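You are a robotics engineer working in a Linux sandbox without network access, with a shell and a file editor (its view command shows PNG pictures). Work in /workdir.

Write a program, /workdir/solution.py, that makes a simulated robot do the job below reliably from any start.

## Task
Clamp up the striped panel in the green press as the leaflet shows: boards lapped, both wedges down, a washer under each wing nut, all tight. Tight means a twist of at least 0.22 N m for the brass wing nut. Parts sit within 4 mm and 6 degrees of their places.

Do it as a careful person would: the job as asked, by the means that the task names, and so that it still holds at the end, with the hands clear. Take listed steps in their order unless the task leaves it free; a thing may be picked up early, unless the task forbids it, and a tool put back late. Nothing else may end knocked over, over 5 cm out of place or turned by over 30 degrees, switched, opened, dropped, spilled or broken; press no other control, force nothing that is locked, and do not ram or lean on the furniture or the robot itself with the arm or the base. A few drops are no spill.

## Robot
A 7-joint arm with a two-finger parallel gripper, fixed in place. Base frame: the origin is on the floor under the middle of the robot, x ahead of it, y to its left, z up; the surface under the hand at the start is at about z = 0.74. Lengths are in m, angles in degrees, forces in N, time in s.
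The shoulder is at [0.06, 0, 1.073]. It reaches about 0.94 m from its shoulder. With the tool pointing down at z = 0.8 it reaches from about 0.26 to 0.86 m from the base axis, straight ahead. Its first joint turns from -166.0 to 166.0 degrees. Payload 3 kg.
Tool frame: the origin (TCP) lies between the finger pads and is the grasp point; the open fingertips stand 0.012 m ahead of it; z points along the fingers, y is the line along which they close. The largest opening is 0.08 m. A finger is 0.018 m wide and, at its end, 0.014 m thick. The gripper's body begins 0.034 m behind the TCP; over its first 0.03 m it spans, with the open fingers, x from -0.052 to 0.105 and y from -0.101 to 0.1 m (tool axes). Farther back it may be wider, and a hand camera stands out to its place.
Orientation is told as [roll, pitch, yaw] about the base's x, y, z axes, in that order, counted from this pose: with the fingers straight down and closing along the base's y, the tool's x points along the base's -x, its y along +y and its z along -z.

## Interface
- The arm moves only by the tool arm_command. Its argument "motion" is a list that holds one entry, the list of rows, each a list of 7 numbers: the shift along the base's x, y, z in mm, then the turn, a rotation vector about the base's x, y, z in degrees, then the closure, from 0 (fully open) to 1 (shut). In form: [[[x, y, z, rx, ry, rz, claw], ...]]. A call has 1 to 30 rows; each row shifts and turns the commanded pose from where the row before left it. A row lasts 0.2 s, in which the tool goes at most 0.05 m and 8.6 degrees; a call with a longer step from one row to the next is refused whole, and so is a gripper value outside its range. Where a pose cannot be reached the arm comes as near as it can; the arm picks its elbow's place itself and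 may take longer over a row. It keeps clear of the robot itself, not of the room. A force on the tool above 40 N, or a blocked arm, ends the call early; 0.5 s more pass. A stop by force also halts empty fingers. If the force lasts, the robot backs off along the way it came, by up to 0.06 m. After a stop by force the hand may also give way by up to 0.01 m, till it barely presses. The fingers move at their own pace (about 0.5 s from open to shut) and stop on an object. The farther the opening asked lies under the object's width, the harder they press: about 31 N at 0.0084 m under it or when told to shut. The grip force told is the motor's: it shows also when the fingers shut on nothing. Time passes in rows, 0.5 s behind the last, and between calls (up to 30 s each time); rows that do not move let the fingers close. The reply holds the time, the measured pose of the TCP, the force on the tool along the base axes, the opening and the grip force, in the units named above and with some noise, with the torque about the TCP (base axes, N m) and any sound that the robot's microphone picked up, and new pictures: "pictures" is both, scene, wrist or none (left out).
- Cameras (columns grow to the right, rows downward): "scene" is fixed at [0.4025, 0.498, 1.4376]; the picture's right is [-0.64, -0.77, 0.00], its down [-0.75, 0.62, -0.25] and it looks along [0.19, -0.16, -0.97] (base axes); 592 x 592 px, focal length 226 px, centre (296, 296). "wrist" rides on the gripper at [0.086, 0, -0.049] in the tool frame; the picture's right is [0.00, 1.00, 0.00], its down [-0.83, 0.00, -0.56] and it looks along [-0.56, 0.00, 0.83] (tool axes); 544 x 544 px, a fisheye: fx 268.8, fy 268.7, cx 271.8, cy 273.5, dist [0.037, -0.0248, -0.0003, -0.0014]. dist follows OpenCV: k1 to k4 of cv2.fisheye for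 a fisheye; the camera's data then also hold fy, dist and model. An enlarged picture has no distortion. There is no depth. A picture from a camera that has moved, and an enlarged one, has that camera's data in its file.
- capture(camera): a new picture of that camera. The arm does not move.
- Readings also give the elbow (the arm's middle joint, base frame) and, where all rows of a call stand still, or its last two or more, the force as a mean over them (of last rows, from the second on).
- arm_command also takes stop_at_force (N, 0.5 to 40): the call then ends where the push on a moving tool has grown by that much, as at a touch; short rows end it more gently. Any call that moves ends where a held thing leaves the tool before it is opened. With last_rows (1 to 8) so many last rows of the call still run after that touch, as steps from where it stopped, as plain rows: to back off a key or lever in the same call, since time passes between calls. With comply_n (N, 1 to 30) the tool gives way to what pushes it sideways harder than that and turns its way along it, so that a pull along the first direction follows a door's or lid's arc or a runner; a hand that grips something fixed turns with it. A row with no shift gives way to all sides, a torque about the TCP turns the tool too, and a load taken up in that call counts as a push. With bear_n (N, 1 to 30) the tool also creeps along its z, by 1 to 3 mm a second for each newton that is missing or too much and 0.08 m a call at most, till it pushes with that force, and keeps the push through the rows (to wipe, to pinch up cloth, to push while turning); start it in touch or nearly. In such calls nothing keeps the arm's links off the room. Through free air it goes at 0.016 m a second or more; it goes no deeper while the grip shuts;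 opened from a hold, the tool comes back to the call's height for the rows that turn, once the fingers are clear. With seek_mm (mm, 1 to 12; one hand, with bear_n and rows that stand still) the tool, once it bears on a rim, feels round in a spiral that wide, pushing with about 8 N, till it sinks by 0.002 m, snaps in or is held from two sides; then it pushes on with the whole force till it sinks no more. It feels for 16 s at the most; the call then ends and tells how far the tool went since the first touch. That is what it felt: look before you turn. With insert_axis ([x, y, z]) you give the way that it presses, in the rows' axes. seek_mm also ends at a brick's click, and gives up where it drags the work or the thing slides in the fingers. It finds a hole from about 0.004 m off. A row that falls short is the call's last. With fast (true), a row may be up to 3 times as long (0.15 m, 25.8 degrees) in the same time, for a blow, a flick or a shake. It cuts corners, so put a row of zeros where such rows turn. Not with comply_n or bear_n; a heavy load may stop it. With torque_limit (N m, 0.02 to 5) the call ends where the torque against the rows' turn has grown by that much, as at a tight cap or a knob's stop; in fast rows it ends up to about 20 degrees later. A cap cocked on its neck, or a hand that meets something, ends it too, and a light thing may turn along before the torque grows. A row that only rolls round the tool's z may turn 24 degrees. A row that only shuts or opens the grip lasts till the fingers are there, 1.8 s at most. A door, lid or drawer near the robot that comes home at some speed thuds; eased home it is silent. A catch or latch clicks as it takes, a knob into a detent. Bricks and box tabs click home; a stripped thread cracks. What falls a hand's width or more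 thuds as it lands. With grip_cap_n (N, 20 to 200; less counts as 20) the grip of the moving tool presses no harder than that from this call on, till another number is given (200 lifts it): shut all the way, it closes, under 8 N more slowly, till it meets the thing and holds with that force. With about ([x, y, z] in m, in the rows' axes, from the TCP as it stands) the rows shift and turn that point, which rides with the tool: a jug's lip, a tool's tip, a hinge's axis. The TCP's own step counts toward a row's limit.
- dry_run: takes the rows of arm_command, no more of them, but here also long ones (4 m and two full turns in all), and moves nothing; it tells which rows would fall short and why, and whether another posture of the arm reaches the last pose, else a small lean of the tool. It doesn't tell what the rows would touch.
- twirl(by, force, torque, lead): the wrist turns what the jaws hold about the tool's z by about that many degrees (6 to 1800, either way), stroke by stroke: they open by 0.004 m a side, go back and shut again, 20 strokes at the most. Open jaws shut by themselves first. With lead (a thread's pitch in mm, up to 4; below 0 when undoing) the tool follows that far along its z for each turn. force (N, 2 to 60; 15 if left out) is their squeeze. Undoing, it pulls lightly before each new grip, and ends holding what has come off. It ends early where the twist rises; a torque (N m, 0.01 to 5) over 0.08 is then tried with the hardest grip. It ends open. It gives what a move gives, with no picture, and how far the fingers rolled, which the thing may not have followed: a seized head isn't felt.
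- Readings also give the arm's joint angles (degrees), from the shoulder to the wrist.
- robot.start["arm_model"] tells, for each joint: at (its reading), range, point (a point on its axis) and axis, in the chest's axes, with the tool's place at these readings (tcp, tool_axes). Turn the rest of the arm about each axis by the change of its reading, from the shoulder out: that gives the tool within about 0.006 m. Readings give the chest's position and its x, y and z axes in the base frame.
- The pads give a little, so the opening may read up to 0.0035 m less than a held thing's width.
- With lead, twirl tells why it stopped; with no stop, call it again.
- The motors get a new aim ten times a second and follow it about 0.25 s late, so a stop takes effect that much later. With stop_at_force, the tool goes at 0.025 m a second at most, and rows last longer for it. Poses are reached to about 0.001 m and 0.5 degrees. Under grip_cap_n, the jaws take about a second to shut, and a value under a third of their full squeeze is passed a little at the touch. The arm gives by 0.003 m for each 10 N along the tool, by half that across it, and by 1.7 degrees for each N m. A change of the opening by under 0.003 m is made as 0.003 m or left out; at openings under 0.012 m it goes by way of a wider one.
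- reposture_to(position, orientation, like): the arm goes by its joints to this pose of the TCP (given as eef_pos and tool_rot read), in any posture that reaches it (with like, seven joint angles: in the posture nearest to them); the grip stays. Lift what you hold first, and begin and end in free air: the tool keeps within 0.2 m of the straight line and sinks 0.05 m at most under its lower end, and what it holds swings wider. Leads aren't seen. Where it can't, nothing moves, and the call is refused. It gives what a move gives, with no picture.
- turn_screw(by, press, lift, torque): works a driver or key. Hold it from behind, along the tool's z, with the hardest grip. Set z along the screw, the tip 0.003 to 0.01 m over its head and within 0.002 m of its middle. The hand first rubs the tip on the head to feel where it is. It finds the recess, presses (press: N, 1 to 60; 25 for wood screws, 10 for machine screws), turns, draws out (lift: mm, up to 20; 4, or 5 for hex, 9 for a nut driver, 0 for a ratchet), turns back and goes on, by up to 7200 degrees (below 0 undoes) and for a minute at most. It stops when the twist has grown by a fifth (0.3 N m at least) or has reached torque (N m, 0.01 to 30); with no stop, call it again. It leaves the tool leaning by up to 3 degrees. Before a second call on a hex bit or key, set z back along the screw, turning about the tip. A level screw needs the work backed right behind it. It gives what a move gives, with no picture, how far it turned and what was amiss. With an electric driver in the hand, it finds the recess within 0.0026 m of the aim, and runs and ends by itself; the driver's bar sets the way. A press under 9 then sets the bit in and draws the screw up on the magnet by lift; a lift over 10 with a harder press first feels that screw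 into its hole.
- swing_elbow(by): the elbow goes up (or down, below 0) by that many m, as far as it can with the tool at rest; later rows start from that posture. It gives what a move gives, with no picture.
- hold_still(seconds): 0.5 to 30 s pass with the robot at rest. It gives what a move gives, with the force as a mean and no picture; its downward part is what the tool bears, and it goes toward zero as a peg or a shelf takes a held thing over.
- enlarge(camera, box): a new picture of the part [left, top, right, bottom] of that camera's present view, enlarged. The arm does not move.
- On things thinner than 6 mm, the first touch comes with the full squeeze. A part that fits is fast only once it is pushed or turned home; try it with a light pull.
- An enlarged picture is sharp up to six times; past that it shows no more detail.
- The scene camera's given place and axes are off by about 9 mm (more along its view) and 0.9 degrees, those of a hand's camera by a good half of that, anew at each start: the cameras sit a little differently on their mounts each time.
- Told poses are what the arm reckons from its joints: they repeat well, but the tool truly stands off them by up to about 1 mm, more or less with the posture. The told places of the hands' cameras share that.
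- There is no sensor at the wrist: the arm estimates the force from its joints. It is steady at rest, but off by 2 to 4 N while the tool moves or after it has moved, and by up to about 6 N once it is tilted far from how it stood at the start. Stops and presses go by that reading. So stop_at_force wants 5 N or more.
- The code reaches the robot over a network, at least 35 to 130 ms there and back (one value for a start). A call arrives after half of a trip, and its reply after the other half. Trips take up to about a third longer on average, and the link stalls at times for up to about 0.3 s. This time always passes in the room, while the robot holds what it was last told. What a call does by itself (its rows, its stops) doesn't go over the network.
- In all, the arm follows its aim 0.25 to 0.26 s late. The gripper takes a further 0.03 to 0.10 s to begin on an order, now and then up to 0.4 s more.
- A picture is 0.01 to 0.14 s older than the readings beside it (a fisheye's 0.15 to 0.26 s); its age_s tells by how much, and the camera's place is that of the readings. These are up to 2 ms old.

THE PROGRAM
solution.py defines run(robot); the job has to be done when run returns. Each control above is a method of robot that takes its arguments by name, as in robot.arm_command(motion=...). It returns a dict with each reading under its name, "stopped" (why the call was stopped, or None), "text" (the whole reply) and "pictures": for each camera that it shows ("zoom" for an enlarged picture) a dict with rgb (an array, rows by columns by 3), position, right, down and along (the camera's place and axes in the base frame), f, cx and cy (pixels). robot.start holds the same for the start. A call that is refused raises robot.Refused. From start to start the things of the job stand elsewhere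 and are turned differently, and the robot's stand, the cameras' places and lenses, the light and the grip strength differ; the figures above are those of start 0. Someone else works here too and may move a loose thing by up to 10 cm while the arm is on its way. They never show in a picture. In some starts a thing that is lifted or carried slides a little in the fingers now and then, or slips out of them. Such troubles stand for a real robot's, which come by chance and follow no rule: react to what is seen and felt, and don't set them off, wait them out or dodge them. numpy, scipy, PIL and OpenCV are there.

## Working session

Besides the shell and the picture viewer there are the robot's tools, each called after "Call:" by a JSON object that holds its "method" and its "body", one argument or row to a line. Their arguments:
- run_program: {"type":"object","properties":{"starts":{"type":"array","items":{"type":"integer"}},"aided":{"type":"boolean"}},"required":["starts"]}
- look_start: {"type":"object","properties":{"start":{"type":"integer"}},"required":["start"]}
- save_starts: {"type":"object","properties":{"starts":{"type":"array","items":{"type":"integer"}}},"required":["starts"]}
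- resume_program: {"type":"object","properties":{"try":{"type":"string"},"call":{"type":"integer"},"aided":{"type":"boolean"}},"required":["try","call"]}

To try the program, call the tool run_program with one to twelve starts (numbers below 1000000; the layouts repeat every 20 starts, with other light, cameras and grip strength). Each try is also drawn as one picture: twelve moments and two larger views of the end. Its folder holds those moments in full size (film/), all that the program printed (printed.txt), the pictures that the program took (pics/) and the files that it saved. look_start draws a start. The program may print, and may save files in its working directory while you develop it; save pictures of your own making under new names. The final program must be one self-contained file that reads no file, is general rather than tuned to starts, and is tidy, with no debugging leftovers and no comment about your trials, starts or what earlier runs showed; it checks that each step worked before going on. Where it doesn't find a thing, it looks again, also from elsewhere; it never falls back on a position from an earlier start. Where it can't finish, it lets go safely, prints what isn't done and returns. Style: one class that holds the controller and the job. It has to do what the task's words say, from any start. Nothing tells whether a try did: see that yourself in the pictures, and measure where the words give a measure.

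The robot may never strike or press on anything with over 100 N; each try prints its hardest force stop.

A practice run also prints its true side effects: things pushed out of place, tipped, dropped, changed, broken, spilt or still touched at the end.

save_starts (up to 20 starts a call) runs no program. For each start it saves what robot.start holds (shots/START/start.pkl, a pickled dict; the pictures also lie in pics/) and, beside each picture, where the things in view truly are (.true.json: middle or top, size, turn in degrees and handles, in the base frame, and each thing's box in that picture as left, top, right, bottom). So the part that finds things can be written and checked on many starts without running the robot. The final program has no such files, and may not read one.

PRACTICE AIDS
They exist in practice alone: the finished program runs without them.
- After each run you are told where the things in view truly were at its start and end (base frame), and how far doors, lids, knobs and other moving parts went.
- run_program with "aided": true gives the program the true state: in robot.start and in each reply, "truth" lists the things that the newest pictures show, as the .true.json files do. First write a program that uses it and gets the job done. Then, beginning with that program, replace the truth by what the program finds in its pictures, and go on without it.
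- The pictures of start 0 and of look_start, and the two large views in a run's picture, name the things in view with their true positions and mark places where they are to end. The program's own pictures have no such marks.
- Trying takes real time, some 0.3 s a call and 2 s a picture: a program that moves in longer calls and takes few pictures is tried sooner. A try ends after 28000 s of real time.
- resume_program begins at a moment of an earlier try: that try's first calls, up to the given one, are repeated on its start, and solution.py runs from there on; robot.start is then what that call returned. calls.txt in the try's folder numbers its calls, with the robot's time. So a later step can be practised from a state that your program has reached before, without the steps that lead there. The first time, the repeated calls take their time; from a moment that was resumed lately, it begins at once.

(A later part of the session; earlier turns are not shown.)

```bash
cd /workdir && wc src/*; cat src/g_handle.py
```

```text
   343   1876  15087 src/a_geometry.py
   249   1614  13098 src/b_vision.py
   236   1691  11567 src/c_motion.py
   359   2342  18978 src/d_find.py
   232   1290  12217 src/e_arm.py
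   210   1355  11774 src/f_stock.py
   502   2934  26139 src/g_handle.py
   249   1271  11664 src/h_job.py
     4      3     49 src/z_run.py
  2384  14376 120573 total

    # ------------------------------------------------------------ planning

    def obstacles(self, without=None):
        return [part for part in self.furniture + self.fixed + self.loose if part is not without]

    def reaches(self, tool):
        """Whether the arm comes to a pose and to one before it, with reach to spare and its wrist clear."""
        for back in (APPROACH, 0):
            joints = self.joints_for(along_tool(tool, -back))
            if joints is None or joints[3] < 37 or abs(joints[4]) > 115 or not -190 < joints[6] < 100:
                return False
            links = [thing("flange", along_tool(tool, -back)),
                     thing("wrist", pose(apply(self.chest, arm_frames(self.arm, joints)[0][5])))]
            if (min(map(lowest, links)) < BENCH_Z + 0.015
                    or any(gap_between(*pair, 0.01) < 0.01 for pair in product(links, self.obstacles()))):
                return False
        return True

    def times_tried(self, tool):
        """How often the fingers have gone to about this pose, either way round, for a part that is still there."""
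        return sum(np.abs(tool * (sign, sign, 1, 1) - tried).max() < 0.02
                   for tried, sign in product(self.poses_tried, (1, -1)))

    def pick_option(self, part, at, grip):
        """The slack of each finger and the risk of taking a part at a pose by a grip, or None.

        Fingers that do not close along a washer's bar may catch it and turn the mat.
        """
        if lean_of(at @ grip.pose) > MOST_LEAN:
            return None
        obstacles = self.obstacles(without=part)
        at = shifted(at, UP * sunk_by(thing(part.kind, at), obstacles))
        tool, gaps = at @ grip.pose, {}
        for slack in (5 * MM, 3.2 * MM, 2 * MM):
            gaps[slack] = min(slack, hand_gap(tool, grip.width + 2 * slack, [*obstacles, thing(part.kind, at)]))
            if gaps[slack] > 0.7 * slack:
                break
        slack = max(gaps, key=lambda slack: round(gaps[slack], 4))
        if gaps[slack] < 0.5 * MM:
            return None
        gap = min(gaps[slack], hand_gap(tool, grip.width, obstacles),
                  hand_gap(along_tool(tool, -0.012), grip.width + 2 * slack, obstacles))
        if gap < 0.5 * MM or not self.reaches(tool):
            return None
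        stretch = max(0.0, 46 - self.joints_for(tool)[3]) / 3
        askew = any(bar.kind == "washer bar" and distance(bar, thing(part.kind, at)) < 0.012
                    and abs(bar.pose[:3, 0] @ tool[:3, 1]) < 0.9 for bar in obstacles)
        risk = lean_of(tool) / 30 + max(0.0, 3 - gap / MM) + stretch + 4 * askew
        return slack, risk + SHUNNED * self.times_tried(tool)

    def release_height(self, part, tool, width, most):
        """How far over a pose the hand must let go of a part to touch nothing, or None."""
        obstacles = self.obstacles(without=part)

        def clear(rise):
            return all(hand_gap(shifted(tool, UP * rise), width + extra, obstacles, HAND_MARGIN) >= HAND_MARGIN
                       for extra in (2 * RELEASE_SLACK, 0))

        rises = np.arange(0, most + 0.1 * MM, 0.5 * MM)
        first = 0 if clear(0) else bisect_left(rises, True, key=clear) if clear(most) else None
        if first is None or first == len(rises) or not self.reaches(shifted(tool, UP * rises[first])):
            return None
        return rises[first]

    def landing(self, part, grip, goals, most_drop, budget=np.inf, known=None):
        """The best of some (goal, cost) pairs, given cheapest first, to bring a gripped part to, or None."""
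        best, known = None, {} if known is None else known
        for goal, cost in islice(goals, 48):
            if cost >= budget:
                break
            tool = goal @ grip.pose
            key = tuple(tool.round(4).ravel())
            if key not in known:
                known[key] = self.release_height(part, tool, grip.width, most_drop)
            if known[key] is not None and cost + known[key] / (5 * MM) < budget:
                budget = cost + known[key] / (5 * MM)
                best = SimpleNamespace(part=part, grip=grip, goal=goal, drop=known[key], cost=budget)
        return best

    def plan(self, part, grips, goals_for, most_drop):
        """The cheapest way to take a part and to bring it to one of the goals for that grip, or None."""
        best, least, known = None, np.inf, {}
        for grip in sorted(grips, key=lambda grip: grip.cost):
            option = grip.cost < least and self.pick_option(part, part.pose, grip)
            if option:
                slack, risk = option
                plan = self.landing(part, grip, goals_for(grip), most_drop, least - grip.cost - risk, known)
                if plan:
                    plan.slack, plan.risk, plan.cost = slack, risk, plan.cost + grip.cost + risk
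                    best, least = plan, plan.cost
        return best

    def plan_for_press(self, part, place):
        """Brings a part to its place with the camera looking ahead, or with a nut, ready for a half turn."""
        goals = [self.press.pose @ seat for seat in place.seats]
        facing = self.facing
        if part.kind == "nut":
            facing = heading(goals[0][:3, 3]) + STROKE_END + 180

        def goals_for(grip):
            return cheapest_first((goal, abs(wrapped(heading(-(goal @ grip.pose)[:3, 0]) - facing)) / 120)
                                  for goal in goals)

        return self.plan(part, [grip for grip in GRIPS[part.kind] if grip.exact], goals_for, place.most_drop)

    def room_on(self, mat, part):
        """A function that tells how far points on a mat are from its edges and from other things."""
        step, corner = 4 * MM, SHAPES["mat"].points.max(0)[:2]

        def cells(points):
            return ((apply(inverse(mat.pose), points)[..., :2] + corner) / step + 1).astype(np.int32)

        free = np.pad(np.ones((2 * corner[::-1] / step).astype(int), np.uint8), 1)
        for other in self.obstacles(without=part):
            if other.kind != "mat":
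                cv2.fillConvexPoly(free, cv2.convexHull(cells(apply(other.pose, other.shape.points))), 0)
        room = cv2.distanceTransform(free, cv2.DIST_L2, 3) * step
        return lambda points: sample(room, cells(points), 0)

    def goals_aside(self, part):
        """A function that gives (goal, cost) pairs on the mats for a grip.

        The part is stood upright where an exact grip can take it; failing that it is only moved to
        where it can be stood upright.
        """
        rooms = [(apply(mat.pose, lattice((105, 150, 0), 15)), heading(mat.pose[:3, 0]), self.room_on(mat, part))
                 for mat in self.mats]
        outline, known = part.shape.skin[::1 + len(part.shape.skin) // 60], {}
        exact = [grip for grip in GRIPS[part.kind] if grip.exact]
        righting = [grip for grip in GRIPS[part.kind]
                    if lean_of(part.pose @ grip.pose) <= MOST_LEAN and ways_to_stand(part.kind, grip)]

        def spots_for(attitude, cost):
            for (spots, mat_yaw, room), tool_yaw in product(rooms, range(0, 360, 90)):
                turned = turn(UP, mat_yaw + tool_yaw) @ attitude
                gaps = room(spots[:, None] + outline @ turned.T).min(1)
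                costs = (np.maximum(0.06 - gaps, 0) / 0.02 + np.abs(np.hypot(*spots.T[:2]) - 0.55) / 0.1
                         + np.linalg.norm(spots - part.pose[:3, 3], axis=1) / 0.3 + np.where(gaps < 0.008, np.inf, 0))
                costs += SHUNNED * sum(np.linalg.norm(spots - tried, axis=1) < 0.05 for tried in self.spots_tried)
                for _ in range(5):
                    spot = spots[costs.argmin()]
                    twist = abs(wrapped(mat_yaw + tool_yaw - heading(spot) - 30)) / 180
                    if costs.min() < np.inf:
                        yield resting(part.kind, spot, turned, MAT_Z).pose, cost + costs.min() + twist
                    costs[np.linalg.norm(spots - spot, axis=1) < 0.04] = np.inf

        def handy(goal):
            key = tuple(goal.round(3).ravel())
            if key not in known:
                known[key] = any(self.pick_option(part, settled(part.kind, goal, MAT_Z).pose, grip)
                                 for grip in (exact if goal[2, 2] > UPRIGHT else righting))
            return known[key]

        def goals_for(grip):
            goals = []
            for attitude, cost in ways_to_stand(part.kind, grip) or [(part.pose[:3, :3], ONLY_MOVED)]:
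                tool_yaw = lean_and_yaw(pose(rotation=attitude) @ grip.pose)[1]
                goals += spots_for(turn(UP, -tool_yaw) @ attitude, cost)
            return (pair for pair in cheapest_first(goals) if handy(pair[0]))

        return goals_for

    def pushes(self, part, swerves):
        """The pushes that the shut fingers have room for, and the part too if it swerves by so much (mm).

        A part that stands on its head is pushed at its top, to tip it over. A small one may be drawn off
        the press, or toward the robot, with the fingers on top of it.
        """
        def has_room(frame, left):
            places = [thing(part.kind, shifted(frame, left * swerve * MM)) for swerve in swerves]
            return any(all(gap_between(place, other) > -1.5 * MM for other in obstacles) for place in places)

        obstacles, middle, lengths = self.obstacles(without=part), part.pose[:3, 3], (0.02, 0.035, 0.05, 0.07, 0.1)
        top, outward = highest(part), self.press.pose[:3, 0] * np.sign(apply(inverse(self.press.pose), middle)[0])
        levels = [level for level in (BENCH_Z, MAT_Z, lowest(part)) if level < top - 3.5 * MM]
        leans = spins(unit(np.cross(middle, UP)), (0, 15, 35) if np.hypot(*middle[:2]) > 0.6 else (0, -20))
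        if gap_between(part, self.press, 0.05) < 0.05:
            leans += spins(np.cross(UP, outward), (28, 45))
        if any(gap_between(part, leaflet, 0.08) < 0.08 for leaflet in self.leaflets):
            leans += spins(self.bench[:3, 0], (8, 18, 24, 30, 36))
        angles = [*heading(long_axis(part)) + np.arange(0, 360, 90 if is_long(part) else 45),
                  *self.facing + np.arange(0, 360, 90)]
        if part.kind in ("nut", "wedge") and part.pose[2, 2] < -0.9:
            levels, lengths = [top - 0.01], [0.7 * (top - lowest(part))]
            angles = heading(part.pose[:3, 1]) + np.array([0, 180])
        for length, angle in product(lengths, angles):
            way, left, _ = turn(UP, angle).T
            moved = [shifted(part.pose, way * length * share) for share in (0.3, 0.6, 1)]
            goal = settled(part.kind, moved[-1], height_under(middle + way * length, self.mats + self.fixed)).pose
            if (apply(inverse(self.bench), goal[:3, 3])[1] < BENCH_FRONT + 0.02 + 0.2 * length
                    or not all(has_room(frame, left) for frame in [*moved, goal])):
                continue
            starts = ((shifted(behind(part, way, lean @ tool_axes(angle + twist), level), side * left * MM), False)
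                      for side, lean, level, twist in product((0, 4, -4), leans, levels, (90, -90, 0, 180)))
            if way @ (outward if self.on_press(part) else -self.bench[:3, 1]) > 0.99 and not is_long(part):
                starts = chain(starts, ((start, True) for start in above(part, way)))
            for start, on_top in starts:
                path = [shifted(start, way * step) for step in np.linspace(0, length + 4 * MM, 4)]
                if self.times_tried(start) < 2 and all(hand_gap(tool, 0, obstacles) > MM and self.reaches(tool)
                                                       for tool in path):
                    yield SimpleNamespace(part=part, start=start, end=path[-1], goal=goal, on_top=on_top)
                    break

    def plan_push(self, parts):
        """The shortest push that brings one of some parts to where it can be taken, or None."""
        return next((push for part in parts for push in self.pushes(part, [0])
                     if any(self.pick_option(part, push.goal, grip) for grip in GRIPS[part.kind])), None)

    def plan_sweep(self, parts):
        """The push that takes one of some parts farthest out from beside the press and the leaflet, or None."""
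        def gain(push):
            rear = apply(self.bench, (0, 0.04, 0))
            return np.linalg.norm(push.goal[:3, 3] - rear) - np.linalg.norm(push.part.pose[:3, 3] - rear)

        return max((push for part in parts if gap_between(part, self.press, 0.06) < 0.06
                    for push in self.pushes(part, range(-9, 10, 3)) if gain(push) > 0), key=gain, default=None)

    # ------------------------------------------------------------ handling

    def lower(self, target, force=8):
        """Goes to a pose, the last stretch slowly; tells whether it got there without a touch."""
        way = target[:3, 3] - self.tool[:3, 3]
        near = shifted(target, -unit(way) * min(np.linalg.norm(way), 0.012))
        rows = rows_between(self.tool, near, 4.5) + rows_between(near, target, 2.5)
        return self.command(rows, stop_at_force=force)

    def look_at(self, part, margin=0.01, ahead=0.03):
        """A picture of a part, or of as much of it as is not farther ahead of the fingers than this."""
        points = apply(inverse(self.tool) @ part.pose, part.shape.skin)
        points = points[points[:, 0] > min(-ahead, points[:, 0].max() - 0.06)]
        return self.look(apply(self.tool, points + margin * unit(points - points.mean(0))))

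    def take_on(self, part):
        """Takes a part off the loose ones, so that it is sought anew after a mishap."""
        self.loose.remove(part)
        self.wanted = part

    def see_again(self, part):
        """Makes sure that a loose part is still there, and corrects its pose."""
        self.take_on(part)
        fit(part, [self.look_at(part)], self.obstacles(), reach=2.5, doubt=STAYED)
        if part.support < 0.35 or part.end_support < 0.25:
            raise Mishap(f"the {part.kind} is no longer where it was")

    def pick(self, plan):
        part, grip = plan.part, plan.grip
        self.poses_tried.append(part.pose @ grip.pose)
        self.set_opening(grip.width + 2 * plan.slack)
        self.travel(along_tool(part.pose @ grip.pose, -APPROACH), rest=2)
        self.see_again(part)
        tool = part.pose @ grip.pose
        self.move(along_tool(tool, -0.028), stride=15)
        if not self.lower(tool) or np.linalg.norm((self.tool - tool)[:3, 3]) > 2 * MM:
            raise Mishap(f"the fingers did not get round the {part.kind}")
        self.set_opening(grip.width - 3 * MM)
        self.set_opening(0)
        if not -4.5 * MM < self.opening - grip.width < 2 * MM:
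            raise Mishap(f"the fingers did not close on the {part.kind}")
        self.poses_tried.pop()
        part.taken_as = shifted(inverse(grip.pose), (inverse(self.tool) @ tool)[:3, 3] * (1, 0, 1))
        if not self.move(shifted(self.tool, 0.015 * UP), stride=5, stop_at_force=12):
            raise Mishap(f"the {part.kind} did not come up")
        part.grip, part.in_hand, self.held = grip, part.taken_as, part

    def see_in_hand(self):
        """Finds how the held part sits in the fingers, which square it but may let it slide.

        Between two pictures the hand comes down a little, so that only the part keeps its place in them.
        """
        part, views = self.held, []
        for step in (None, SIDESTEP):
            if step is not None:
                self.move(self.tool @ pose(step), stride=6, rest=2)
            if self.opening < 2.5 * MM:
                raise Mishap(f"the {part.kind} has slipped out of the fingers")
            views.append(self.look_at(thing(part.kind, self.tool @ part.taken_as), 0.014, 0.09))
        view = views[1]
        view.layers += views[0].layers
        part.pose = view.tool @ part.taken_as
        twists = spins((0, 1, 0), range(-24, 25, 3)) + spins(UP, (NUT_FLATS, -NUT_FLATS)) * (part.kind == "nut")
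        doubts = spread((2, 0.3, 0.35), (0.3, 1.5, 0.3)), spread((4, 0.3, 4), (0.3, 5, 0.3))
        stayed = relocate(part, view, (), view.tool, twists, (12, 0, 9), doubts)
        if part.support < 0.2:
            raise Mishap(f"the {part.kind} does not sit well in the fingers")
        part.in_hand = inverse(view.tool) @ part.pose
        if not stayed:
            part.taken_as = part.in_hand

    def let_go(self):
        width, self.held = self.held.grip.width, None
        self.set_opening(width + 2 * RELEASE_SLACK)
        self.move(along_tool(self.tool, -APPROACH), stride=12, rest=2)

    def lay_aside(self, plan):
        """Sets the held part down on a mat, and sees how it has come to lie."""
        part = self.held
        self.spots_tried.append(plan.goal[:3, 3])
        self.travel(shifted(plan.goal, UP * 0.04) @ plan.grip.pose, rest=2)
        with suppress(Mishap):
            self.see_in_hand()
        target = plan.goal @ inverse(part.in_hand)
        drop = self.release_height(part, target, part.grip.width, plan.drop + 4 * MM)
        self.lower(shifted(plan.goal, UP * plan.drop) @ plan.grip.pose if drop is None
                   else shifted(target, UP * drop))
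        self.let_go()
        part.pose, self.wanted = plan.goal, None
        self.find_again(part, stayed=True)

    def push(self, plan):
        """Pushes a part along the bench, and sees how it has come to lie."""
        part = plan.part
        self.poses_tried.append(plan.start)
        self.set_opening(0)
        self.travel(along_tool(plan.start, -APPROACH), rest=2)
        self.see_again(part)
        if not self.lower(plan.start):
            raise Mishap(f"the fingers did not get behind the {part.kind}")
        way = (plan.end - plan.start)[:3, 3]
        if plan.on_top:
            self.move(shifted(self.tool, -5 * MM * UP), stride=1.25, stop_at_force=6)
            self.command([(0, 0, -2, 0, 0, 0), STILL])
        self.move(shifted(self.tool, way), stride=4, stop_at_force=12)
        self.move(shifted(self.tool, 8 * MM * UP if plan.on_top else -3 * MM * unit(way)))
        part.pose, self.wanted = plan.goal, None
        self.find_again(part, stayed=True)

    def plan_aside(self, parts):
        """The best way to lay one of some parts aside, or None."""
        plans = []
        for part in reversed(parts):
            if all(plan.cost > ONLY_MOVED for plan in plans):
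                most_drop = RIGHTS_ITSELF[family_of(part.kind)][1]
                plans += filter(None, [self.plan(part, GRIPS[part.kind], self.goals_aside(part), most_drop)])
        return min(plans, key=lambda plan: plan.cost, default=None)

    def make_handy(self, parts):
        """None of these parts can be taken as its place needs it: moves one of them, or what hems it in."""
        plan = self.plan_aside(parts)
        push = None if plan and plan.risk < SHUNNED else self.plan_push(parts)
        if not (plan or push):
            plan = self.plan_aside([other for other in self.loose if other not in parts
                                    and any(gap_between(part, other, 0.03) < 0.03 for part in parts)])
            push = None if plan else self.plan_sweep(parts)
        if push:
            self.push(push)
        elif plan:
            self.pick(plan)
            self.lay_aside(plan)
        else:
            self.take_on(parts[0])
            raise Impasse(f"there is no way to take the {parts[0].kind}")

    def fetch(self, place):
        """Takes a part for a place; returns the seat that its grip suits."""
        for _ in range(7):
            self.lift_elbow()
            parts = self.parts_for(place)
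            if not parts:
                raise Impasse(f"no {place.kind} was found")
            parts = list(filter(self.on_press, parts)) or parts
            plans = []
            for part in parts:
                if all(plan.risk > 0.8 for plan in plans):
                    plans += filter(None, [self.plan_for_press(part, place)])
            plan = min(plans, key=lambda plan: plan.cost, default=None)
            if plan and self.times_tried(plan.part.pose @ plan.grip.pose) < 2:
                self.pick(plan)
                return inverse(self.press.pose) @ plan.goal
            if self.stock_is_fresh:
                self.make_handy(parts)
            else:
                self.take_stock()
        raise Mishap(f"the {place.kind} does not come to lie as it is needed")

    def free_hand(self):
        """After a mishap: sets down what is still held, opens the fingers and draws back."""
        self.command([STILL] * 2)
        part = self.held
        if part:
            part.pose = self.tool @ part.in_hand
        if part and self.opening > 2.5 * MM:
            self.move(shifted(self.tool, 0.02 * UP), stride=6)
            plan = self.landing(part, part.grip, self.goals_aside(part)(part.grip), 0.02)
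            if plan is None:
                raise Mishap(f"there is no room to set the {part.kind} down")
            self.lay_aside(plan)
        else:
            self.held = None
            if self.claw == 1 and self.opening > 2.5 * MM:
                self.set_opening(self.opening + 0.008)
            self.move(along_tool(self.tool, -APPROACH), stride=12)

    def recover(self):
        self.free_hand()
        self.set_opening(FULL_OPENING)
        self.find_press_again()
        part, self.wanted = self.wanted, None
        if part:
            self.find_again(part, stayed=self.on_press(part))

    def persist(self, what, action, *arguments):
        """Does something, and tries anew after a mishap."""
        mishaps = []
        while len(mishaps) < MOST_MISHAPS and mishaps.count(Impasse) < MOST_IMPASSES:
            try:
                if mishaps:
                    self.recover()
                return action(*arguments)
            except Mishap as mishap:
                print(f"A try with the {what} failed: {mishap}.")
                mishaps.append(type(mishap))
        raise Mishap(f"every try with the {what} failed")

    def install(self, place, put, secure=None):
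        """Fetches a part and puts it in its place, unless a try that seemed to fail has left it there."""
        def attempt():
            part = next((part for part, seat in product(self.loose, place.seats)
                         if part.kind == place.kind and sits_at(part, self.press.pose @ seat)), None)
            if part:
                self.take_on(part)
            else:
                part = put(self.fetch(place), place.most_drop)
            if secure:
                secure(part)
            return self.count_in(part)

        return self.persist(place.kind, attempt)

    # ------------------------------------------------------------ putting parts in

    def hand_at(self, x, y, z):
        """The tool's pose at a point of the press (mm), the fingers closing along the press."""
        return pose(apply(self.press.pose, np.array([x, y, z]) * MM),
                    tool_axes(self.facing))

    def hover(self, seat):
        """Holds the part just over its seat; returns the tool's pose that would put it there."""
        part, rise = self.held, 0.0

        def tool_over_seat(height):
            return self.press.pose @ shifted(seat, UP * height) @ inverse(part.in_hand)

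        def check_press():
            part.pose = self.tool @ part.in_hand
            view = self.look(apply(self.tool, block((-30, 75), (-60, 60), (5, 50)) * MM))
            if not self.follow_press(view, [part]):
                raise Mishap("the press is no longer where it was")

        while min(gap_between(self.carried(tool_over_seat(rise))[-1], other) for other in self.fixed) < 3 * MM:
            rise += MM
        self.travel(tool_over_seat(rise + 0.03), rest=2)
        check_press()
        for _ in range(3):
            before = part.in_hand
            self.move(tool_over_seat(rise + 0.012) @ pose(-SIDESTEP), stride=6, rest=2)
            check_press()
            self.see_in_hand()
            if angle_between(before[:3, 2], part.in_hand[:3, 2]) < 4:
                break
        self.move(tool_over_seat(rise + 0.006), tool_over_seat(rise), stride=6, rest=1)
        self.settle(tool_over_seat(rise), 0.25 * MM)
        return tool_over_seat(0)

    def insert(self, seat, most_drop, force=8, short=2 * MM):
        """Lowers the held part toward its seat, as far as the hand has room. If it sticks, tries beside that."""
        part = self.held
        for aside in FEELERS:
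            seated = self.hover(shifted(seat, (seat @ inverse(part.in_hand))[:3, :2] @ aside))
            drop = self.release_height(part, seated, part.grip.width, most_drop + 4 * MM)
            if drop is None:
                raise Mishap(f"the {part.kind} has slid too far in the fingers")
            self.lower(shifted(seated, UP * drop), force)
            if self.tool[2, 3] < seated[2, 3] + drop + short:
                return
            self.move(shifted(self.tool, 0.01 * UP), stride=5)
        raise Mishap(f"the {part.kind} did not go in")

    def see_placed(self, part, seat):
        """Finds a part that was let go near its seat; tells whether it sits there."""
        part.pose = self.press.pose @ seat
        view = self.look(apply(self.tool, block((-60, 90), (-80, 80), (45, 80)) * MM))
        self.follow_press(view, [part])
        part.pose = self.press.pose @ seat
        relocate(part, view, self.fixed, part.pose, spins(UP, np.linspace(-3, 3, 9)), (6, 0, 0),
                 [spread((2, 0.7, 0.7), 1)] * 2)
        return part.support > 0.28 and sits_at(part, self.press.pose @ seat)

    def count_in(self, part):
        part.seat, self.wanted = inverse(self.press.pose) @ part.pose, None
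        self.placed.append(part)
        self.spots_tried, self.stock_is_fresh = [], False
        return part

    def put(self, seat, most_drop):
        part = self.held
        self.insert(seat, most_drop)
        self.let_go()
        if not self.see_placed(part, seat):
            part.pose = self.press.pose @ seat
            raise Mishap(f"the {part.kind} does not sit in its place")
        return part
```

```bash
cd /workdir && sed -n 112,150p runs/056_start202/out.txt | cut -c1-260; grep -n "" runs/056_start202/calls.txt | sed -n 476,488p | cut -c1-400
```

```text
  [424] in hand [ 0.66 -0.06  0.96] [-0.06  0.34  0.05] sup [0.78 0.72 0.72 0.72 0.53 0.41] open 34.5 
    [426] insert  [66.05  7.76 44.43] [179.9   0.4  90.1] [ 0.3 -0.3  0.1] Tz 0.20 open 34.5
     press moved [0.32 0.04] sup 0.75
  [429] placed last board [66.17  0.52 22.87] [-0.6  0.   0.1] sup 0.87 
== call 429 t=640 cpu=75 real=1079 last board
  plan wedge [-205.37  -79.98   15.41] [ 0.1  0.1 92.8] grip [ 0.  0. 19.] [180.   0. -90.] slack 5.0 drop 0.0 risk 0.0 cost 0.0 to [97.4 22.  30. ] [0. 0. 0.] cpu 0.1
  [432] again [ 0.66  0.15 -0.41] rot 0.2 sup 0.96
     press moved [ 0.02 -0.28] sup 0.85
     press moved [ 0.   -0.26] sup 0.87
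  [444] in hand [0.19 0.03 1.57] [-0.17 -0.2  -0.  ] sup [0.83 0.84 0.84 0.84 0.78 0.78] open 24.4 
   [452] arm_command stopped: stopped in row 5: the force on the tool changed by as much as was aske [0.4957, 0.0018, 0.8308] [0.0, -1.2, -1.0] [0.11, 0.13, 0.14] 0.0244
     press moved [0.16 0.29] sup 0.85
     press moved [ 0.15 -0.39] sup 0.84
  [460] in hand [0.19 0.03 1.56] [-0.14 -0.09  0.  ] sup [0.83 0.85 0.85 0.85 0.85 0.79] open 24.4 
    [468] insert  [97.6  22.36 51.6 ] [-179.7    0.1  -90. ] [-0.5  0.3  3.1] Tz 0.23 open 24.4
== call 470 t=688 cpu=76 real=1172 wedge
  wedge None [97.4 22.  26.6] [-0.  0.  0.]
== call 474 t=696 cpu=76 real=1187 wedge
  plan wedge [-258.3   -47.75   15.14] [   0.1   -0.1 -161. ] grip [ 0.  0. 19.] [180.   0. -90.] slack 5.0 drop 0.0 risk 0.0 cost 0.0 to [ 97.4 -22.   30. ] [0. 0. 0.] cpu 0.1
  [478] again [0.98 1.21 0.06] rot 0.4 sup 0.96
   [481] arm_command stopped: stopped in row 2: the force on the tool passed its limit at 83 N (the  [0.4025, 0.3532, 0.795] [-0.2, 0.2, 0.3] [-0.03, 0.1, 0.13] 0.0249
     press moved [-0.45  0.26] sup 0.78
     press moved [ 0.31 -0.05] sup 0.81
  [491] in hand [ 0.62 -0.    1.05] [-0.09 -1.46  0.01] sup [0.46 0.45 0.45 0.4  0.42 0.42] open 24.6 
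   [499] arm_command stopped: stopped in row 5: the force on the tool changed by as much as was aske [0.4522, -0.0005, 0.8312] [0.6, -0.9, 0.4] [0.04, 0.16, 0.2] 0.0246
     press moved [-0.18  0.02] sup 0.79
     press moved [ 0.14 -0.04] sup 0.82
  [507] in hand [-2.24  0.49  1.99] [-0.23  2.08  0.11] sup [0.48 0.49 0.57 0.58 0.58 0.44] open 24.6 SLID
    [515] insert  [ 97.3  -24.4   51.02] [-179.7    2.2  -90.1] [0.5 0.6 1.4] Tz 0.14 open 24.6
== call 517 t=750 cpu=77 real=1297 wedge
  wedge None [ 97.4 -22.   26.5] [-0.  0.  0.]
== call 521 t=757 cpu=77 real=1317 wedge
  wedge None [97.4 22.  26.5] [-0.  0.  0.]
== call 525 t=764 cpu=77 real=1332 wedge
  wedge None [ 97.4 -22.   26.5] [-0.  0.  0.]
== call 529 t=772 cpu=77 real=1346 wedge
  plan caul [215.07 -11.12  -3.66] [ 1.   0.1 90. ] grip [-15.   0.  12.] [180. -20. 180.] slack 5.0 drop 0.0 risk 0.7 cost 3.2 to [ 0.  56.  38.3] [  0.   0. 180.] cpu 0.6
  [532] again [1.04 0.11 0.12] rot 0.1 sup 0.80
   [538] arm_command stopped: stopped in row 3: the held thing left the tool; the commanded pose is  [0.4564, -0.1186, 0.8497] [0.9, 0.4, -2.7] [-0.01, 0.17, 0.19] 0.0
476:476 703.5 s arm_command
477:477 704.5 s arm_command
478:478 704.5 s enlarge
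479:479 705.6 s arm_command
480:480 707.9 s arm_command
481:481 708.8 s arm_command
482:482 709.8 s arm_command
483:483 711.1 s arm_command
484:484 717.8 s arm_command
485:485 719.2 s arm_command
486:486 719.2 s enlarge
487:487 720.9 s arm_command
488:488 720.9 s enlarge
```

```bash
cd /workdir && cat src/h_job.py src/e_arm.py
```

```text
    # ------------------------------------------------------------ the panel and the wedges

    def lay_cauls(self, height):
        for y in (56, -56):
            self.install(order("caul", 0, y, height), self.put)

    def close_panel(self):
        """Pushes the boards that are in the press together, against the fence."""
        boards = [part for part in self.placed if family_of(part.kind) == "board"]
        places = FIRST_BOARD_X + BOARD_PITCH * np.arange(len(boards))
        free = boards[-1].seat[0, 3] / MM + 38
        self.set_opening(0)
        self.travel(self.hand_at(free, 0, 55))
        self.lower(self.hand_at(free, 0, 30.5))
        self.move(self.hand_at(places[-1] + 29.5, 0, 30.5), stride=1.2, rest=2, stop_at_force=10)
        self.move(self.hand_at(free, 0, 30.5), self.hand_at(free, 0, 60), self.hand_at(places[-1], -10, 85),
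                  stride=10, rest=2)
        for board, x in zip(boards, places):
            board.seat = pose((x * MM, *board.seat[1:3, 3]))
        self.placed.remove(boards[-1])
        closed = self.see_placed(boards[-1], boards[-1].seat)
        self.count_in(boards[-1])
        if not closed:
            raise Mishap("the boards did not close up")

    def lay_panel(self):
        x = FIRST_BOARD_X
        for index, (kind, walnut) in enumerate(PANEL):
            if kind == "last board" or x > FIRST_BOARD_X + BOARD_PITCH * index + 6:
                self.persist("boards", self.close_panel)
                x = self.placed[-1].seat[0, 3] / MM + BOARD_PITCH
            board = self.install(order(kind, x + BOARD_GAP, 0, 23.3, (0,), 9, walnut), self.put)
            x = max(board.seat[0, 3] / MM + 40 * abs(board.seat[1, 0]), x + BOARD_GAP / 2) + BOARD_PITCH

    def put_wedge(self, seat, most_drop):
        part = self.held
        self.insert(seat, most_drop, force=20, short=15 * MM)
        seat = shifted(seat, UP * ((self.tool @ part.in_hand)[2, 3] - (self.press.pose @ seat)[2, 3]))
        self.let_go()
        part.pose = self.press.pose @ seat
        return part

    def press_wedge(self, wedge):
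        """Presses a wedge down with the shut fingers, which also measure how far down it is."""
        x, y, z = wedge.seat[:3, 3] / MM
        self.set_opening(0)
        self.travel(self.hand_at(x, y, z + 48))
        for past in (5, 8, 10, 11):
            self.move(self.hand_at(x, y, WEDGE_DOWN - past), stride=1.5, rest=2)
            proud = apply(inverse(self.press.pose), self.tool[:3, 3])[2] / MM - WEDGE_DOWN
            self.move(shifted(self.tool, (past + proud + 4) * MM * UP), stride=10, rest=1)
            if proud < 1:
                break
        wedge.seat[2, 3] = (26.5 + max(proud, 0)) * MM
        wedge.pose = self.press.pose @ wedge.seat
        if abs(proud) > 3:
            raise Mishap("a wedge is not down in its slot")

    def set_wedges(self):
        wedges = []
        for y in (22, -22):
            wedges.append(self.install(order("wedge", 97.4, y, 30, most_drop=8), self.put_wedge))
            self.persist("wedge", self.press_wedge, wedges[-1])
        for wedge in wedges:
            self.persist("wedge", self.press_wedge, wedge)

    # ------------------------------------------------------------ the washers and the nuts

    def lay_washers(self):
        for x, y, _ in STUDS / MM:
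            self.install(order("washer", x, y, 48.4, range(0, 360, 15), 8), self.put)

    @property
    def holds_hub(self):
        return 0.014 < self.opening < 0.021

    def hand_on(self, nut, yaw, rise=0.0):
        return pose(nut.pose[:3, 3] + UP * (NUT_GRIP + rise), tool_axes(yaw))

    def stroke_start(self, nut):
        """The yaw at which the fingers meet the flats of a nut's hub with room for a stroke."""
        least = heading(nut.pose[:3, 3]) + STROKE_END + 45
        return least + (heading(nut.pose[:3, 0]) - NUT_FLATS - least) % 180

    def come_to_nut(self, nut):
        """Brings the open fingers round a nut that stands on its stud, unless they are there."""
        if np.linalg.norm((self.tool - self.hand_on(nut, 0))[:3, 3]) < 8 * MM:
            return
        self.move(shifted(self.tool, 0.03 * UP), stride=12)
        self.lift_elbow()
        self.set_opening(0.03)
        yaw = self.stroke_start(nut)
        self.travel(self.hand_on(nut, yaw, 0.03), rest=2)
        self.follow_press(self.look(apply(self.tool, block((-60, 90), (-80, 80), (45, 80)) * MM)))
        self.see_nut(nut)
        yaw += wrapped(self.stroke_start(nut) - yaw, 180)
        self.move(self.hand_on(nut, yaw, 0.025))
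        if not self.lower(self.hand_on(nut, yaw, 3 * MM)):
            raise Mishap("the fingers did not get round a nut")
        self.set_opening(NUT_SWEEP)

    def grip_nut(self, nut):
        """Winds the open fingers back round a nut and shuts them on its hub."""
        start = self.stroke_start(nut)
        self.command([(0, 0, 3, 0, 0, 0), *roll_rows(start - lean_and_yaw(self.tool)[1])])
        self.move(self.hand_on(nut, start))
        self.settle(self.hand_on(nut, start), 1.2 * MM)
        self.set_opening(0)
        if not self.holds_hub:
            raise Mishap("the fingers did not close on a nut's hub")

    def twist(self, nut, degrees, torque, stride=22.5):
        """Screws the gripped nut on; tells how far it went and whether a torque ended that."""
        start = lean_and_yaw(self.tool)[1]
        degrees = min(degrees, start - heading(self.tool[:3, 3]) - STROKE_END)
        self.command(roll_rows(-degrees, stride), torque_limit=torque)
        resisted, yaw = "torque" in (self.reading["stopped"] or ""), lean_and_yaw(self.tool)[1]
        nut.pose = pose(nut.pose[:3, 3] - UP * THREAD_PITCH * (start - yaw) / 360, turn(UP, yaw + NUT_FLATS))
        nut.seat = inverse(self.press.pose) @ nut.pose
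        return start - yaw, resisted

    def stroke(self, nut, degrees, torque, stride=22.5, push=0.0):
        """Grips a nut, twists it with the hand pushed down by so much, and lets go of it."""
        self.grip_nut(nut)
        if push:
            self.move(shifted(self.tool, -push * UP))
        outcome = self.twist(nut, degrees, torque, stride)
        self.set_opening(NUT_SWEEP)
        return outcome

    def see_nut(self, nut):
        """Finds a nut on its stud and its gap to the washer, and follows the press if that was dragged."""
        view = self.look(nut.pose[:3, 3] + block((-24, 24), (-24, 24), (-18, 18)) * MM)
        under = min((part for part in self.placed if part.kind == "washer"), key=lambda part: distance(part, nut))
        seen, washer = nut_over_washer(nut, under.pose[2, 3], view)
        if seen.support < 0.28 or washer.support < 0.2 or seen.support + washer.support < 0.72:
            raise Mishap("a nut is not seen on its stud")
        nut.gap = (seen.pose - washer.pose)[2, 3] - NUT_OVER_WASHER
        stud = np.copysign(STUDS[0, :2], under.seat[:2, 3])
        yaw = heading((inverse(self.press.pose) @ seen.pose)[:3, 0])
        nut.seat = pose((*stud, under.seat[2, 3] + NUT_OVER_WASHER + nut.gap), turn(UP, yaw))
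        off = (seen.pose - self.press.pose @ nut.seat)[:3, 3] * (1, 1, 0)
        dragged = unit(off) * max(0.0, np.linalg.norm(off) - 1.2 * MM)
        self.shift_press(thing("press", shifted(self.press.pose, dragged)))
        nut.pose = self.press.pose @ nut.seat

    def bear_down(self):
        """The hand gives way after a touch. If it now pulls at what it holds, lowers it till it bears lightly."""
        force = self.reading["force"][2]
        if force < -2:
            self.command([(0, 0, (force - 5) * ARM_GIVE / MM, 0, 0, 0), STILL])

    def put_nut(self, seat, most_drop):
        """Sets the held nut on its stud and, unless it has slid in the fingers, gives it half a turn."""
        nut = self.held
        self.insert(shifted(seat, -1.5 * MM * UP), most_drop, short=3.5 * MM)
        self.bear_down()
        nut.pose = self.press.pose @ seat
        centred = lean_of(self.tool) < 1.4 and np.linalg.norm(nut.in_hand[:2, 3]) < 2 * MM and self.holds_hub
        if centred:
            self.twist(nut, 180, NUT_TORQUES[0])
        if (self.tool @ nut.in_hand - self.press.pose @ seat)[2, 3] > NUT_ON_TIP:
            raise Mishap("a nut does not go over the tip of its stud")
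        if centred:
            self.held = None
            self.set_opening(NUT_SWEEP)
        else:
            self.let_go()
        self.see_nut(nut)
        return nut

    def start_nut(self, nut):
        """Bears on a nut and turns it till its thread has taken, unless it rides up on the stud."""
        self.come_to_nut(nut)
        for strokes in count():
            if nut.gap < NUT_STARTED:
                return
            if strokes == 8 or (strokes and nut.gap > NUT_COCKED):
                raise Mishap("a nut's thread does not take")
            self.stroke(nut, 180, NUT_TORQUES[0], push=1.5 * MM)
            self.see_nut(nut)

    def run_down(self, nut):
        """Screws a nut down till it nearly meets its washer."""
        self.start_nut(nut)
        for _ in range(8):
            if nut.gap < NUT_GAP + 0.25 * MM:
                return
            degrees = min((nut.gap - NUT_GAP) / THREAD_PITCH * 360, 900)
            while degrees > 30:
                turned, resisted = self.stroke(nut, degrees, NUT_TORQUES[0])
                degrees = 0 if resisted else degrees - max(turned, 30)
            self.see_nut(nut)
        raise Mishap("a nut does not run down its stud")

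    def tighten(self, nut, torque):
        self.come_to_nut(nut)
        for _ in range(8):
            _, resisted = self.stroke(nut, 180, torque, stride=6)
            self.see_nut(nut)
            if resisted and nut.gap < 0.8 * MM:
                return
        raise Mishap("a nut does not come tight")

    def screw_nuts(self):
        nuts = []
        for x, y, _ in STUDS / MM:
            nuts.append(self.install(order("nut", x, y, 63.1, range(0, 360, 15), 0), self.put_nut, self.start_nut))
            self.persist("nut", self.run_down, nuts[-1])
        for torque, nut in product(NUT_TORQUES, nuts):
            self.persist("nut", self.tighten, nut, torque)

    # ------------------------------------------------------------ the job

    def get_ready(self):
        self.find_press()
        self.locate_leaflet()
        self.take_stock()
        self.furniture += [thing("washer bar", pose((*part.pose[:2, 3], WASHER_BAR_Z), mat.pose[:3, :3]))
                           for part, mat in product(self.loose, self.mats)
                           if part.kind == "washer" and lowest(part) > MAT_Z + 4 * MM and distance(part, mat) < 0.25]

    def stand_clear(self):
        with suppress(Mishap, self.robot.Refused):
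            self.free_hand()
        if self.press:
            with suppress(Mishap, self.robot.Refused):
                self.travel(self.hand_at(0, 0, 250))

    def steps(self):
        return [("finding the press and the parts", self.get_ready),
                ("the lower cauls", lambda: self.lay_cauls(8.3)),
                ("the boards", self.lay_panel),
                ("the wedges", self.set_wedges),
                ("the upper cauls", lambda: self.lay_cauls(38.3)),
                ("the washers", self.lay_washers),
                ("the wing nuts", self.screw_nuts)]

    def work(self):
        steps = self.steps()
        try:
            while steps:
                steps[0][1]()
                steps.pop(0)
            print("The panel is clamped up.")
        except (Mishap, self.robot.Refused) as trouble:
            print(f"Stopped because {trouble}. Not done: {', '.join(name for name, _ in steps)}.")
        self.stand_clear()


# ---------------------------------------------------------------- the controller and the job

class PanelClamper:
    def __init__(self, robot):
        self.robot = robot
        self.reading = robot.start
        self.claw = 0.0
        self.arm = {key: np.array(value, float) for key, value in robot.start["arm_model"].items()}
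        self.arm["axis"] = unit(self.arm["axis"])
        self.arm["tool"] = pose(self.arm["tcp"],
                                Rotation.from_matrix(self.arm["tool_axes"].T).as_matrix())
        self.chest = pose(robot.start["chest position"], np.array(robot.start["chest axes"]).T)
        self.lens = robot.start["pictures"]["wrist"]
        self.told_mount = inverse(self.tool) @ camera_pose(self.lens)
        self.mount = self.told_mount
        self.press = None
        self.bench = None
        self.furniture = []
        self.placed = []
        self.loose = []
        self.stock_is_fresh = False
        self.wanted = None
        self.held = None
        self.poses_tried = []
        self.spots_tried = []
        self.false_patches = []

    # ------------------------------------------------------------ moving

    @property
    def tool(self):
        tilt = Rotation.from_euler("xyz", self.reading["tool_rot"], degrees=True).as_matrix()
        return pose(self.reading["eef_pos"], tilt @ FINGERS_DOWN)

    @property
    def opening(self):
        return self.reading["gripper_width"]

    def joints_for(self, target):
        return solve_joints(self.arm, inverse(self.chest) @ target)

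    def command(self, rows, **options):
        """Runs rows of shifts (mm) and turns (degrees); tells whether all of them ran."""
        rows = [[*map(float, row), self.claw] for row in rows]
        for first in range(0, len(rows), 30):
            try:
                self.reading = self.robot.arm_command(motion=[rows[first:first + 30]], **options)
            except self.robot.Refused as refusal:
                raise Mishap(f"a move was refused: {refusal}") from refusal
            if self.reading["stopped"] or "out of reach" in self.reading["text"]:
                return False
        return True

    def move(self, *targets, stride=40, rest=0, **options):
        """Goes straight from pose to pose, by stride mm a row, and rests for some rows."""
        rows, start = [], self.tool
        for target in targets:
            rows += rows_between(start, target, stride)
            start = target
        return self.command(rows + [STILL] * rest, **options)

    def settle(self, target, tolerance):
        """Comes to a pose finely. The arm ignores steps under 1 mm, so it goes by way of a lift."""
        for _ in range(3):
            if np.linalg.norm(self.tool[:3, 3] - target[:3, 3]) < tolerance:
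                return
            self.move(shifted(target, 3 * MM * UP))
            self.move(target, rest=1)

    def set_opening(self, opening):
        self.claw = float(np.clip(1 - opening / FULL_OPENING, 0, 1))
        self.command([STILL] * 2)

    def carried(self, tool):
        """The hand and what it holds, were the tool at this pose."""
        load = [thing(self.held.kind, tool @ self.held.in_hand)] if self.held else []
        return hand_parts(tool, self.opening, "body") + load

    def leeway(self, tool):
        """How far the wrist, the hand and its load are from tall things."""
        tall = [part for part in self.furniture if part.kind in ("wall", "wall lamp", "leaflet")]
        moving = [thing("wrist", along_tool(tool, -0.21)), *self.carried(tool)]
        return min((gap_between(*pair, 0.03) for pair in product(moving, tall)), default=0.03)

    def in_reach(self, tool):
        """A pose in the air, moved as far away from the robot as the arm needs."""
        outward = 0.01 * unit(tool[:3, 3] * (1, 1, 0))
        return next((shifted(tool, outward * step) for step in range(20)
                     if self.joints_for(shifted(tool, outward * (step - 1))) is not None), tool)

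    def route(self, target, short_cut):
        """Stops up in the air on the way to a pose; by the middle of the bench where a straight way is not clear."""
        ends = [self.in_reach(shifted(end, UP * max(0.0, CRUISE_Z - min(map(lowest, self.carried(end))))))
                for end in (self.tool, target)]
        way, needed = poses_between(*ends, 40), 0.8 * min(map(self.leeway, ends))
        if short_cut and all(self.leeway(step) >= needed and self.joints_for(step) is not None for step in way):
            return ends
        lane = [way[0], way[len(way) // 2], way[-1]]
        if self.bench is not None:
            lane = [pose(apply(self.bench, np.clip(apply(inverse(self.bench), stop[:3, 3]), *LANE)), stop[:3, :3])
                    for stop in lane]
        return [ends[0], *map(self.in_reach, lane), ends[1]]

    def travel(self, target, rest=0):
        """Goes up, over everything on the bench, and down to a pose."""
        for short_cut in (True, False):
            if self.move(*self.route(target, short_cut), target, rest=rest):
                return
            if self.reading["stopped"]:
                raise Mishap(f"the arm was stopped on its way: {self.reading['stopped']}")
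            self.lift_elbow(tolerance=0)
        raise OutOfReach("the arm did not reach its goal")

    def lift_elbow(self, tolerance=12):
        """The elbow wanders sideways over long moves; this brings it back over the arm."""
        joints = self.joints_for(self.tool)
        if joints is not None and abs(joints[4] - self.reading["joint angles"][4]) < tolerance:
            return
        place = self.tool[:2, 3] * np.clip(1, *np.array([0.4, 0.62]) / np.linalg.norm(self.tool[:2, 3]))
        high = pose((*place, max(self.tool[2, 3], CRUISE_Z + 0.06)), tool_axes(lean_and_yaw(self.tool)[1]))
        joints = self.joints_for(high)
        if not self.move(*self.route(high, short_cut=True), high) and not self.reading["stopped"]:
            self.move(high, stride=15)
        if joints is not None and self.tool[2, 3] > CRUISE_Z:
            with suppress(self.robot.Refused):
                self.reading = self.robot.reposture_to(
                    position=high[:3, 3].tolist(), orientation=[0, 0, heading(-high[:3, 0])], like=joints.tolist())

    # ------------------------------------------------------------ looking

    def look(self, points):
        """An enlarged picture of the wrist camera that spans these points."""
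        where = picture_pixels(self.lens, apply(inverse(self.tool @ self.mount), points))
        middle = np.clip((where.min(0) + where.max(0)) / 2, 90, 454)
        half = np.clip((where.max(0) - where.min(0)) / 2, 45, None)
        box = np.clip([*(middle - half), *(middle + half)], 40, 504).astype(int).tolist()
        picture = self.robot.enlarge(camera="wrist", box=box)["pictures"]["zoom"]
        tool = camera_pose(picture) @ inverse(self.told_mount)
        return make_view(picture, tool, self.mount, self.opening)

    def bring_camera(self, eye, yaw, pitches=(0, -10, -20)):
        """Brings the camera to a place, or as near to it as the arm reaches."""
        for shift in sorted(lattice((240, 240, 0), 20), key=np.linalg.norm):
            for pitch in pitches:
                axes = tool_axes(yaw, pitch)
                target = pose(eye + shift - axes @ self.mount[:3, 3], axes)
                if (0.33 < np.linalg.norm(target[:2, 3]) < 0.9 and self.leeway(target) > 0.025
                        and self.joints_for(target) is not None):
                    self.travel(target, rest=2)
                    return
        raise OutOfReach("a viewpoint is out of reach")

    def look_round(self, centre, points, yaw, offsets, pitches=(0, -10, -20)):
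        """Pictures of points from several places, given as offsets (ahead, left, up) from a centre."""
        views = []
        for offset in offsets:
            self.bring_camera(centre + turn(UP, yaw) @ offset, yaw, pitches)
            views.append(self.look(points))
        return views

    def spot_press(self):
        """The rough pose of the press, from the first pictures or from a look round."""
        rough = green_base(self.robot.start["pictures"].values(), (0, 0), 0.9)
        for azimuth in (0, 45, -45, 90, -90):
            if rough is None:
                self.bring_camera(turn(UP, azimuth) @ (0.35, 0, 0) + (BENCH_Z + 0.38) * UP, azimuth, (20, 0))
                rough = green_base(self.robot.capture(camera="wrist")["pictures"].values(), (0, 0), 0.9)
        if rough is None:
            raise Mishap("the green press was not found")
        return rough

    def find_press(self):
        """Finds the press, and from it and the fingers how the camera truly sits on the hand."""
        rough = self.spot_press()
        for height in (0.28, 0.32, 0.25):
            centre, yaw = rough[:3, 3], heading(rough[:3, 1])
            frame = apply(rough, block((-185, 185), (-125, 125), (0, 60)) * MM)
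            views = self.look_round(centre, frame, yaw, [(-0.06, 0, height + 0.06)], (20, 10, 0))
            self.lift_elbow()
            closer = green_base(self.robot.capture(camera="wrist")["pictures"].values(), centre[:2], 0.3)
            rough = rough if closer is None else closer
            views += self.look_round(centre, frame, yaw, [(-0.15, 0.12, height), (-0.15, -0.12, height)])
            views += self.look_round(centre, frame, yaw + 90, [(-0.19, 0, height - 0.02)])
            self.travel(pose(apply(rough, (0, -0.04, 0.055)), tool_axes(yaw)), rest=2)
            views.append(self.look(apply(self.tool, block((0, 9), (-65, 65), (0, 60)) * MM)))
            press, mount = calibrate(rough, views, self.mount)
            if press.support > 0.55 and abs(lowest(press) - BENCH_Z) < 2.5 * MM:
                break
        if press.support < 0.55:
            raise Mishap("the press does not look as it should")
        self.press, self.mount = press, mount
        self.bench = pose((*press.pose[:2, 3], BENCH_Z), turn(UP, self.facing - 90))
        self.furniture = [thing("wall", self.bench @ pose(rotation=spin) @ pose((BENCH_HALF_LENGTH, 0, 0)))
                          for spin in spins(UP, (0, 180))] + [thing("wall lamp", self.bench)]

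    @property
    def facing(self):
        """The heading across the press, away from the robot."""
        away = heading(self.press.pose[:3, 3])
        return away + wrapped(heading(self.press.pose[:3, 1]) - away, 180)

    def shift_press(self, seen):
        """Moves the press, and what is in it, along the bench to where it was seen."""
        change = inverse(self.press.pose) @ seen.pose
        self.press.pose = self.press.pose @ pose(change[:3, 3] * (1, 1, 0), turn(UP, heading(change[:3, 0])))
        for part in self.placed:
            part.pose = self.press.pose @ part.seat

    def follow_press(self, view, others=(), reach=2.5, doubt=spread((1, 1, 0.25), (0.02, 0.02, 0.15))):
        """Corrects the press's place by a view, which also makes up for the arm's error in this posture."""
        others, seen = [*self.placed, *others], thing("press", self.press.pose)
        fit(seen, [view], others, reach=reach, doubt=doubt, play=EXACT)
        if seen.support < 0.5:
            moved, = search([thing("press", self.press.pose)], [view], lattice((9, 9, 0), 1), 1, others)
            fit(moved, [view], others, reach=reach, doubt=doubt, play=EXACT)
            seen = moved if moved.support > seen.support + 0.15 else seen
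        if seen.support > 0.3:
            self.shift_press(seen)
        return seen.support > 0.3

    def find_press_again(self):
        centre = self.press.pose[:3, 3]
        frame = apply(self.press.pose, block((-230, 230), (-170, 170), (0, 60)) * MM)
        view, = self.look_round(centre, frame, self.facing, [(-0.12, 0, 0.32)])
        wide = dict(reach=6, doubt=spread((8, 8, 0.25), (0.02, 0.02, 2)))
        if not self.follow_press(view, **wide):
            guesses = [thing("press", self.press.pose @ pose(rotation=spin))
                       for spin in spins(UP, range(-30, 31, 2))]
            self.shift_press(search(guesses, [view], lattice((110, 110, 0), 5), 5, others=())[0])
            self.follow_press(view, **wide)
```

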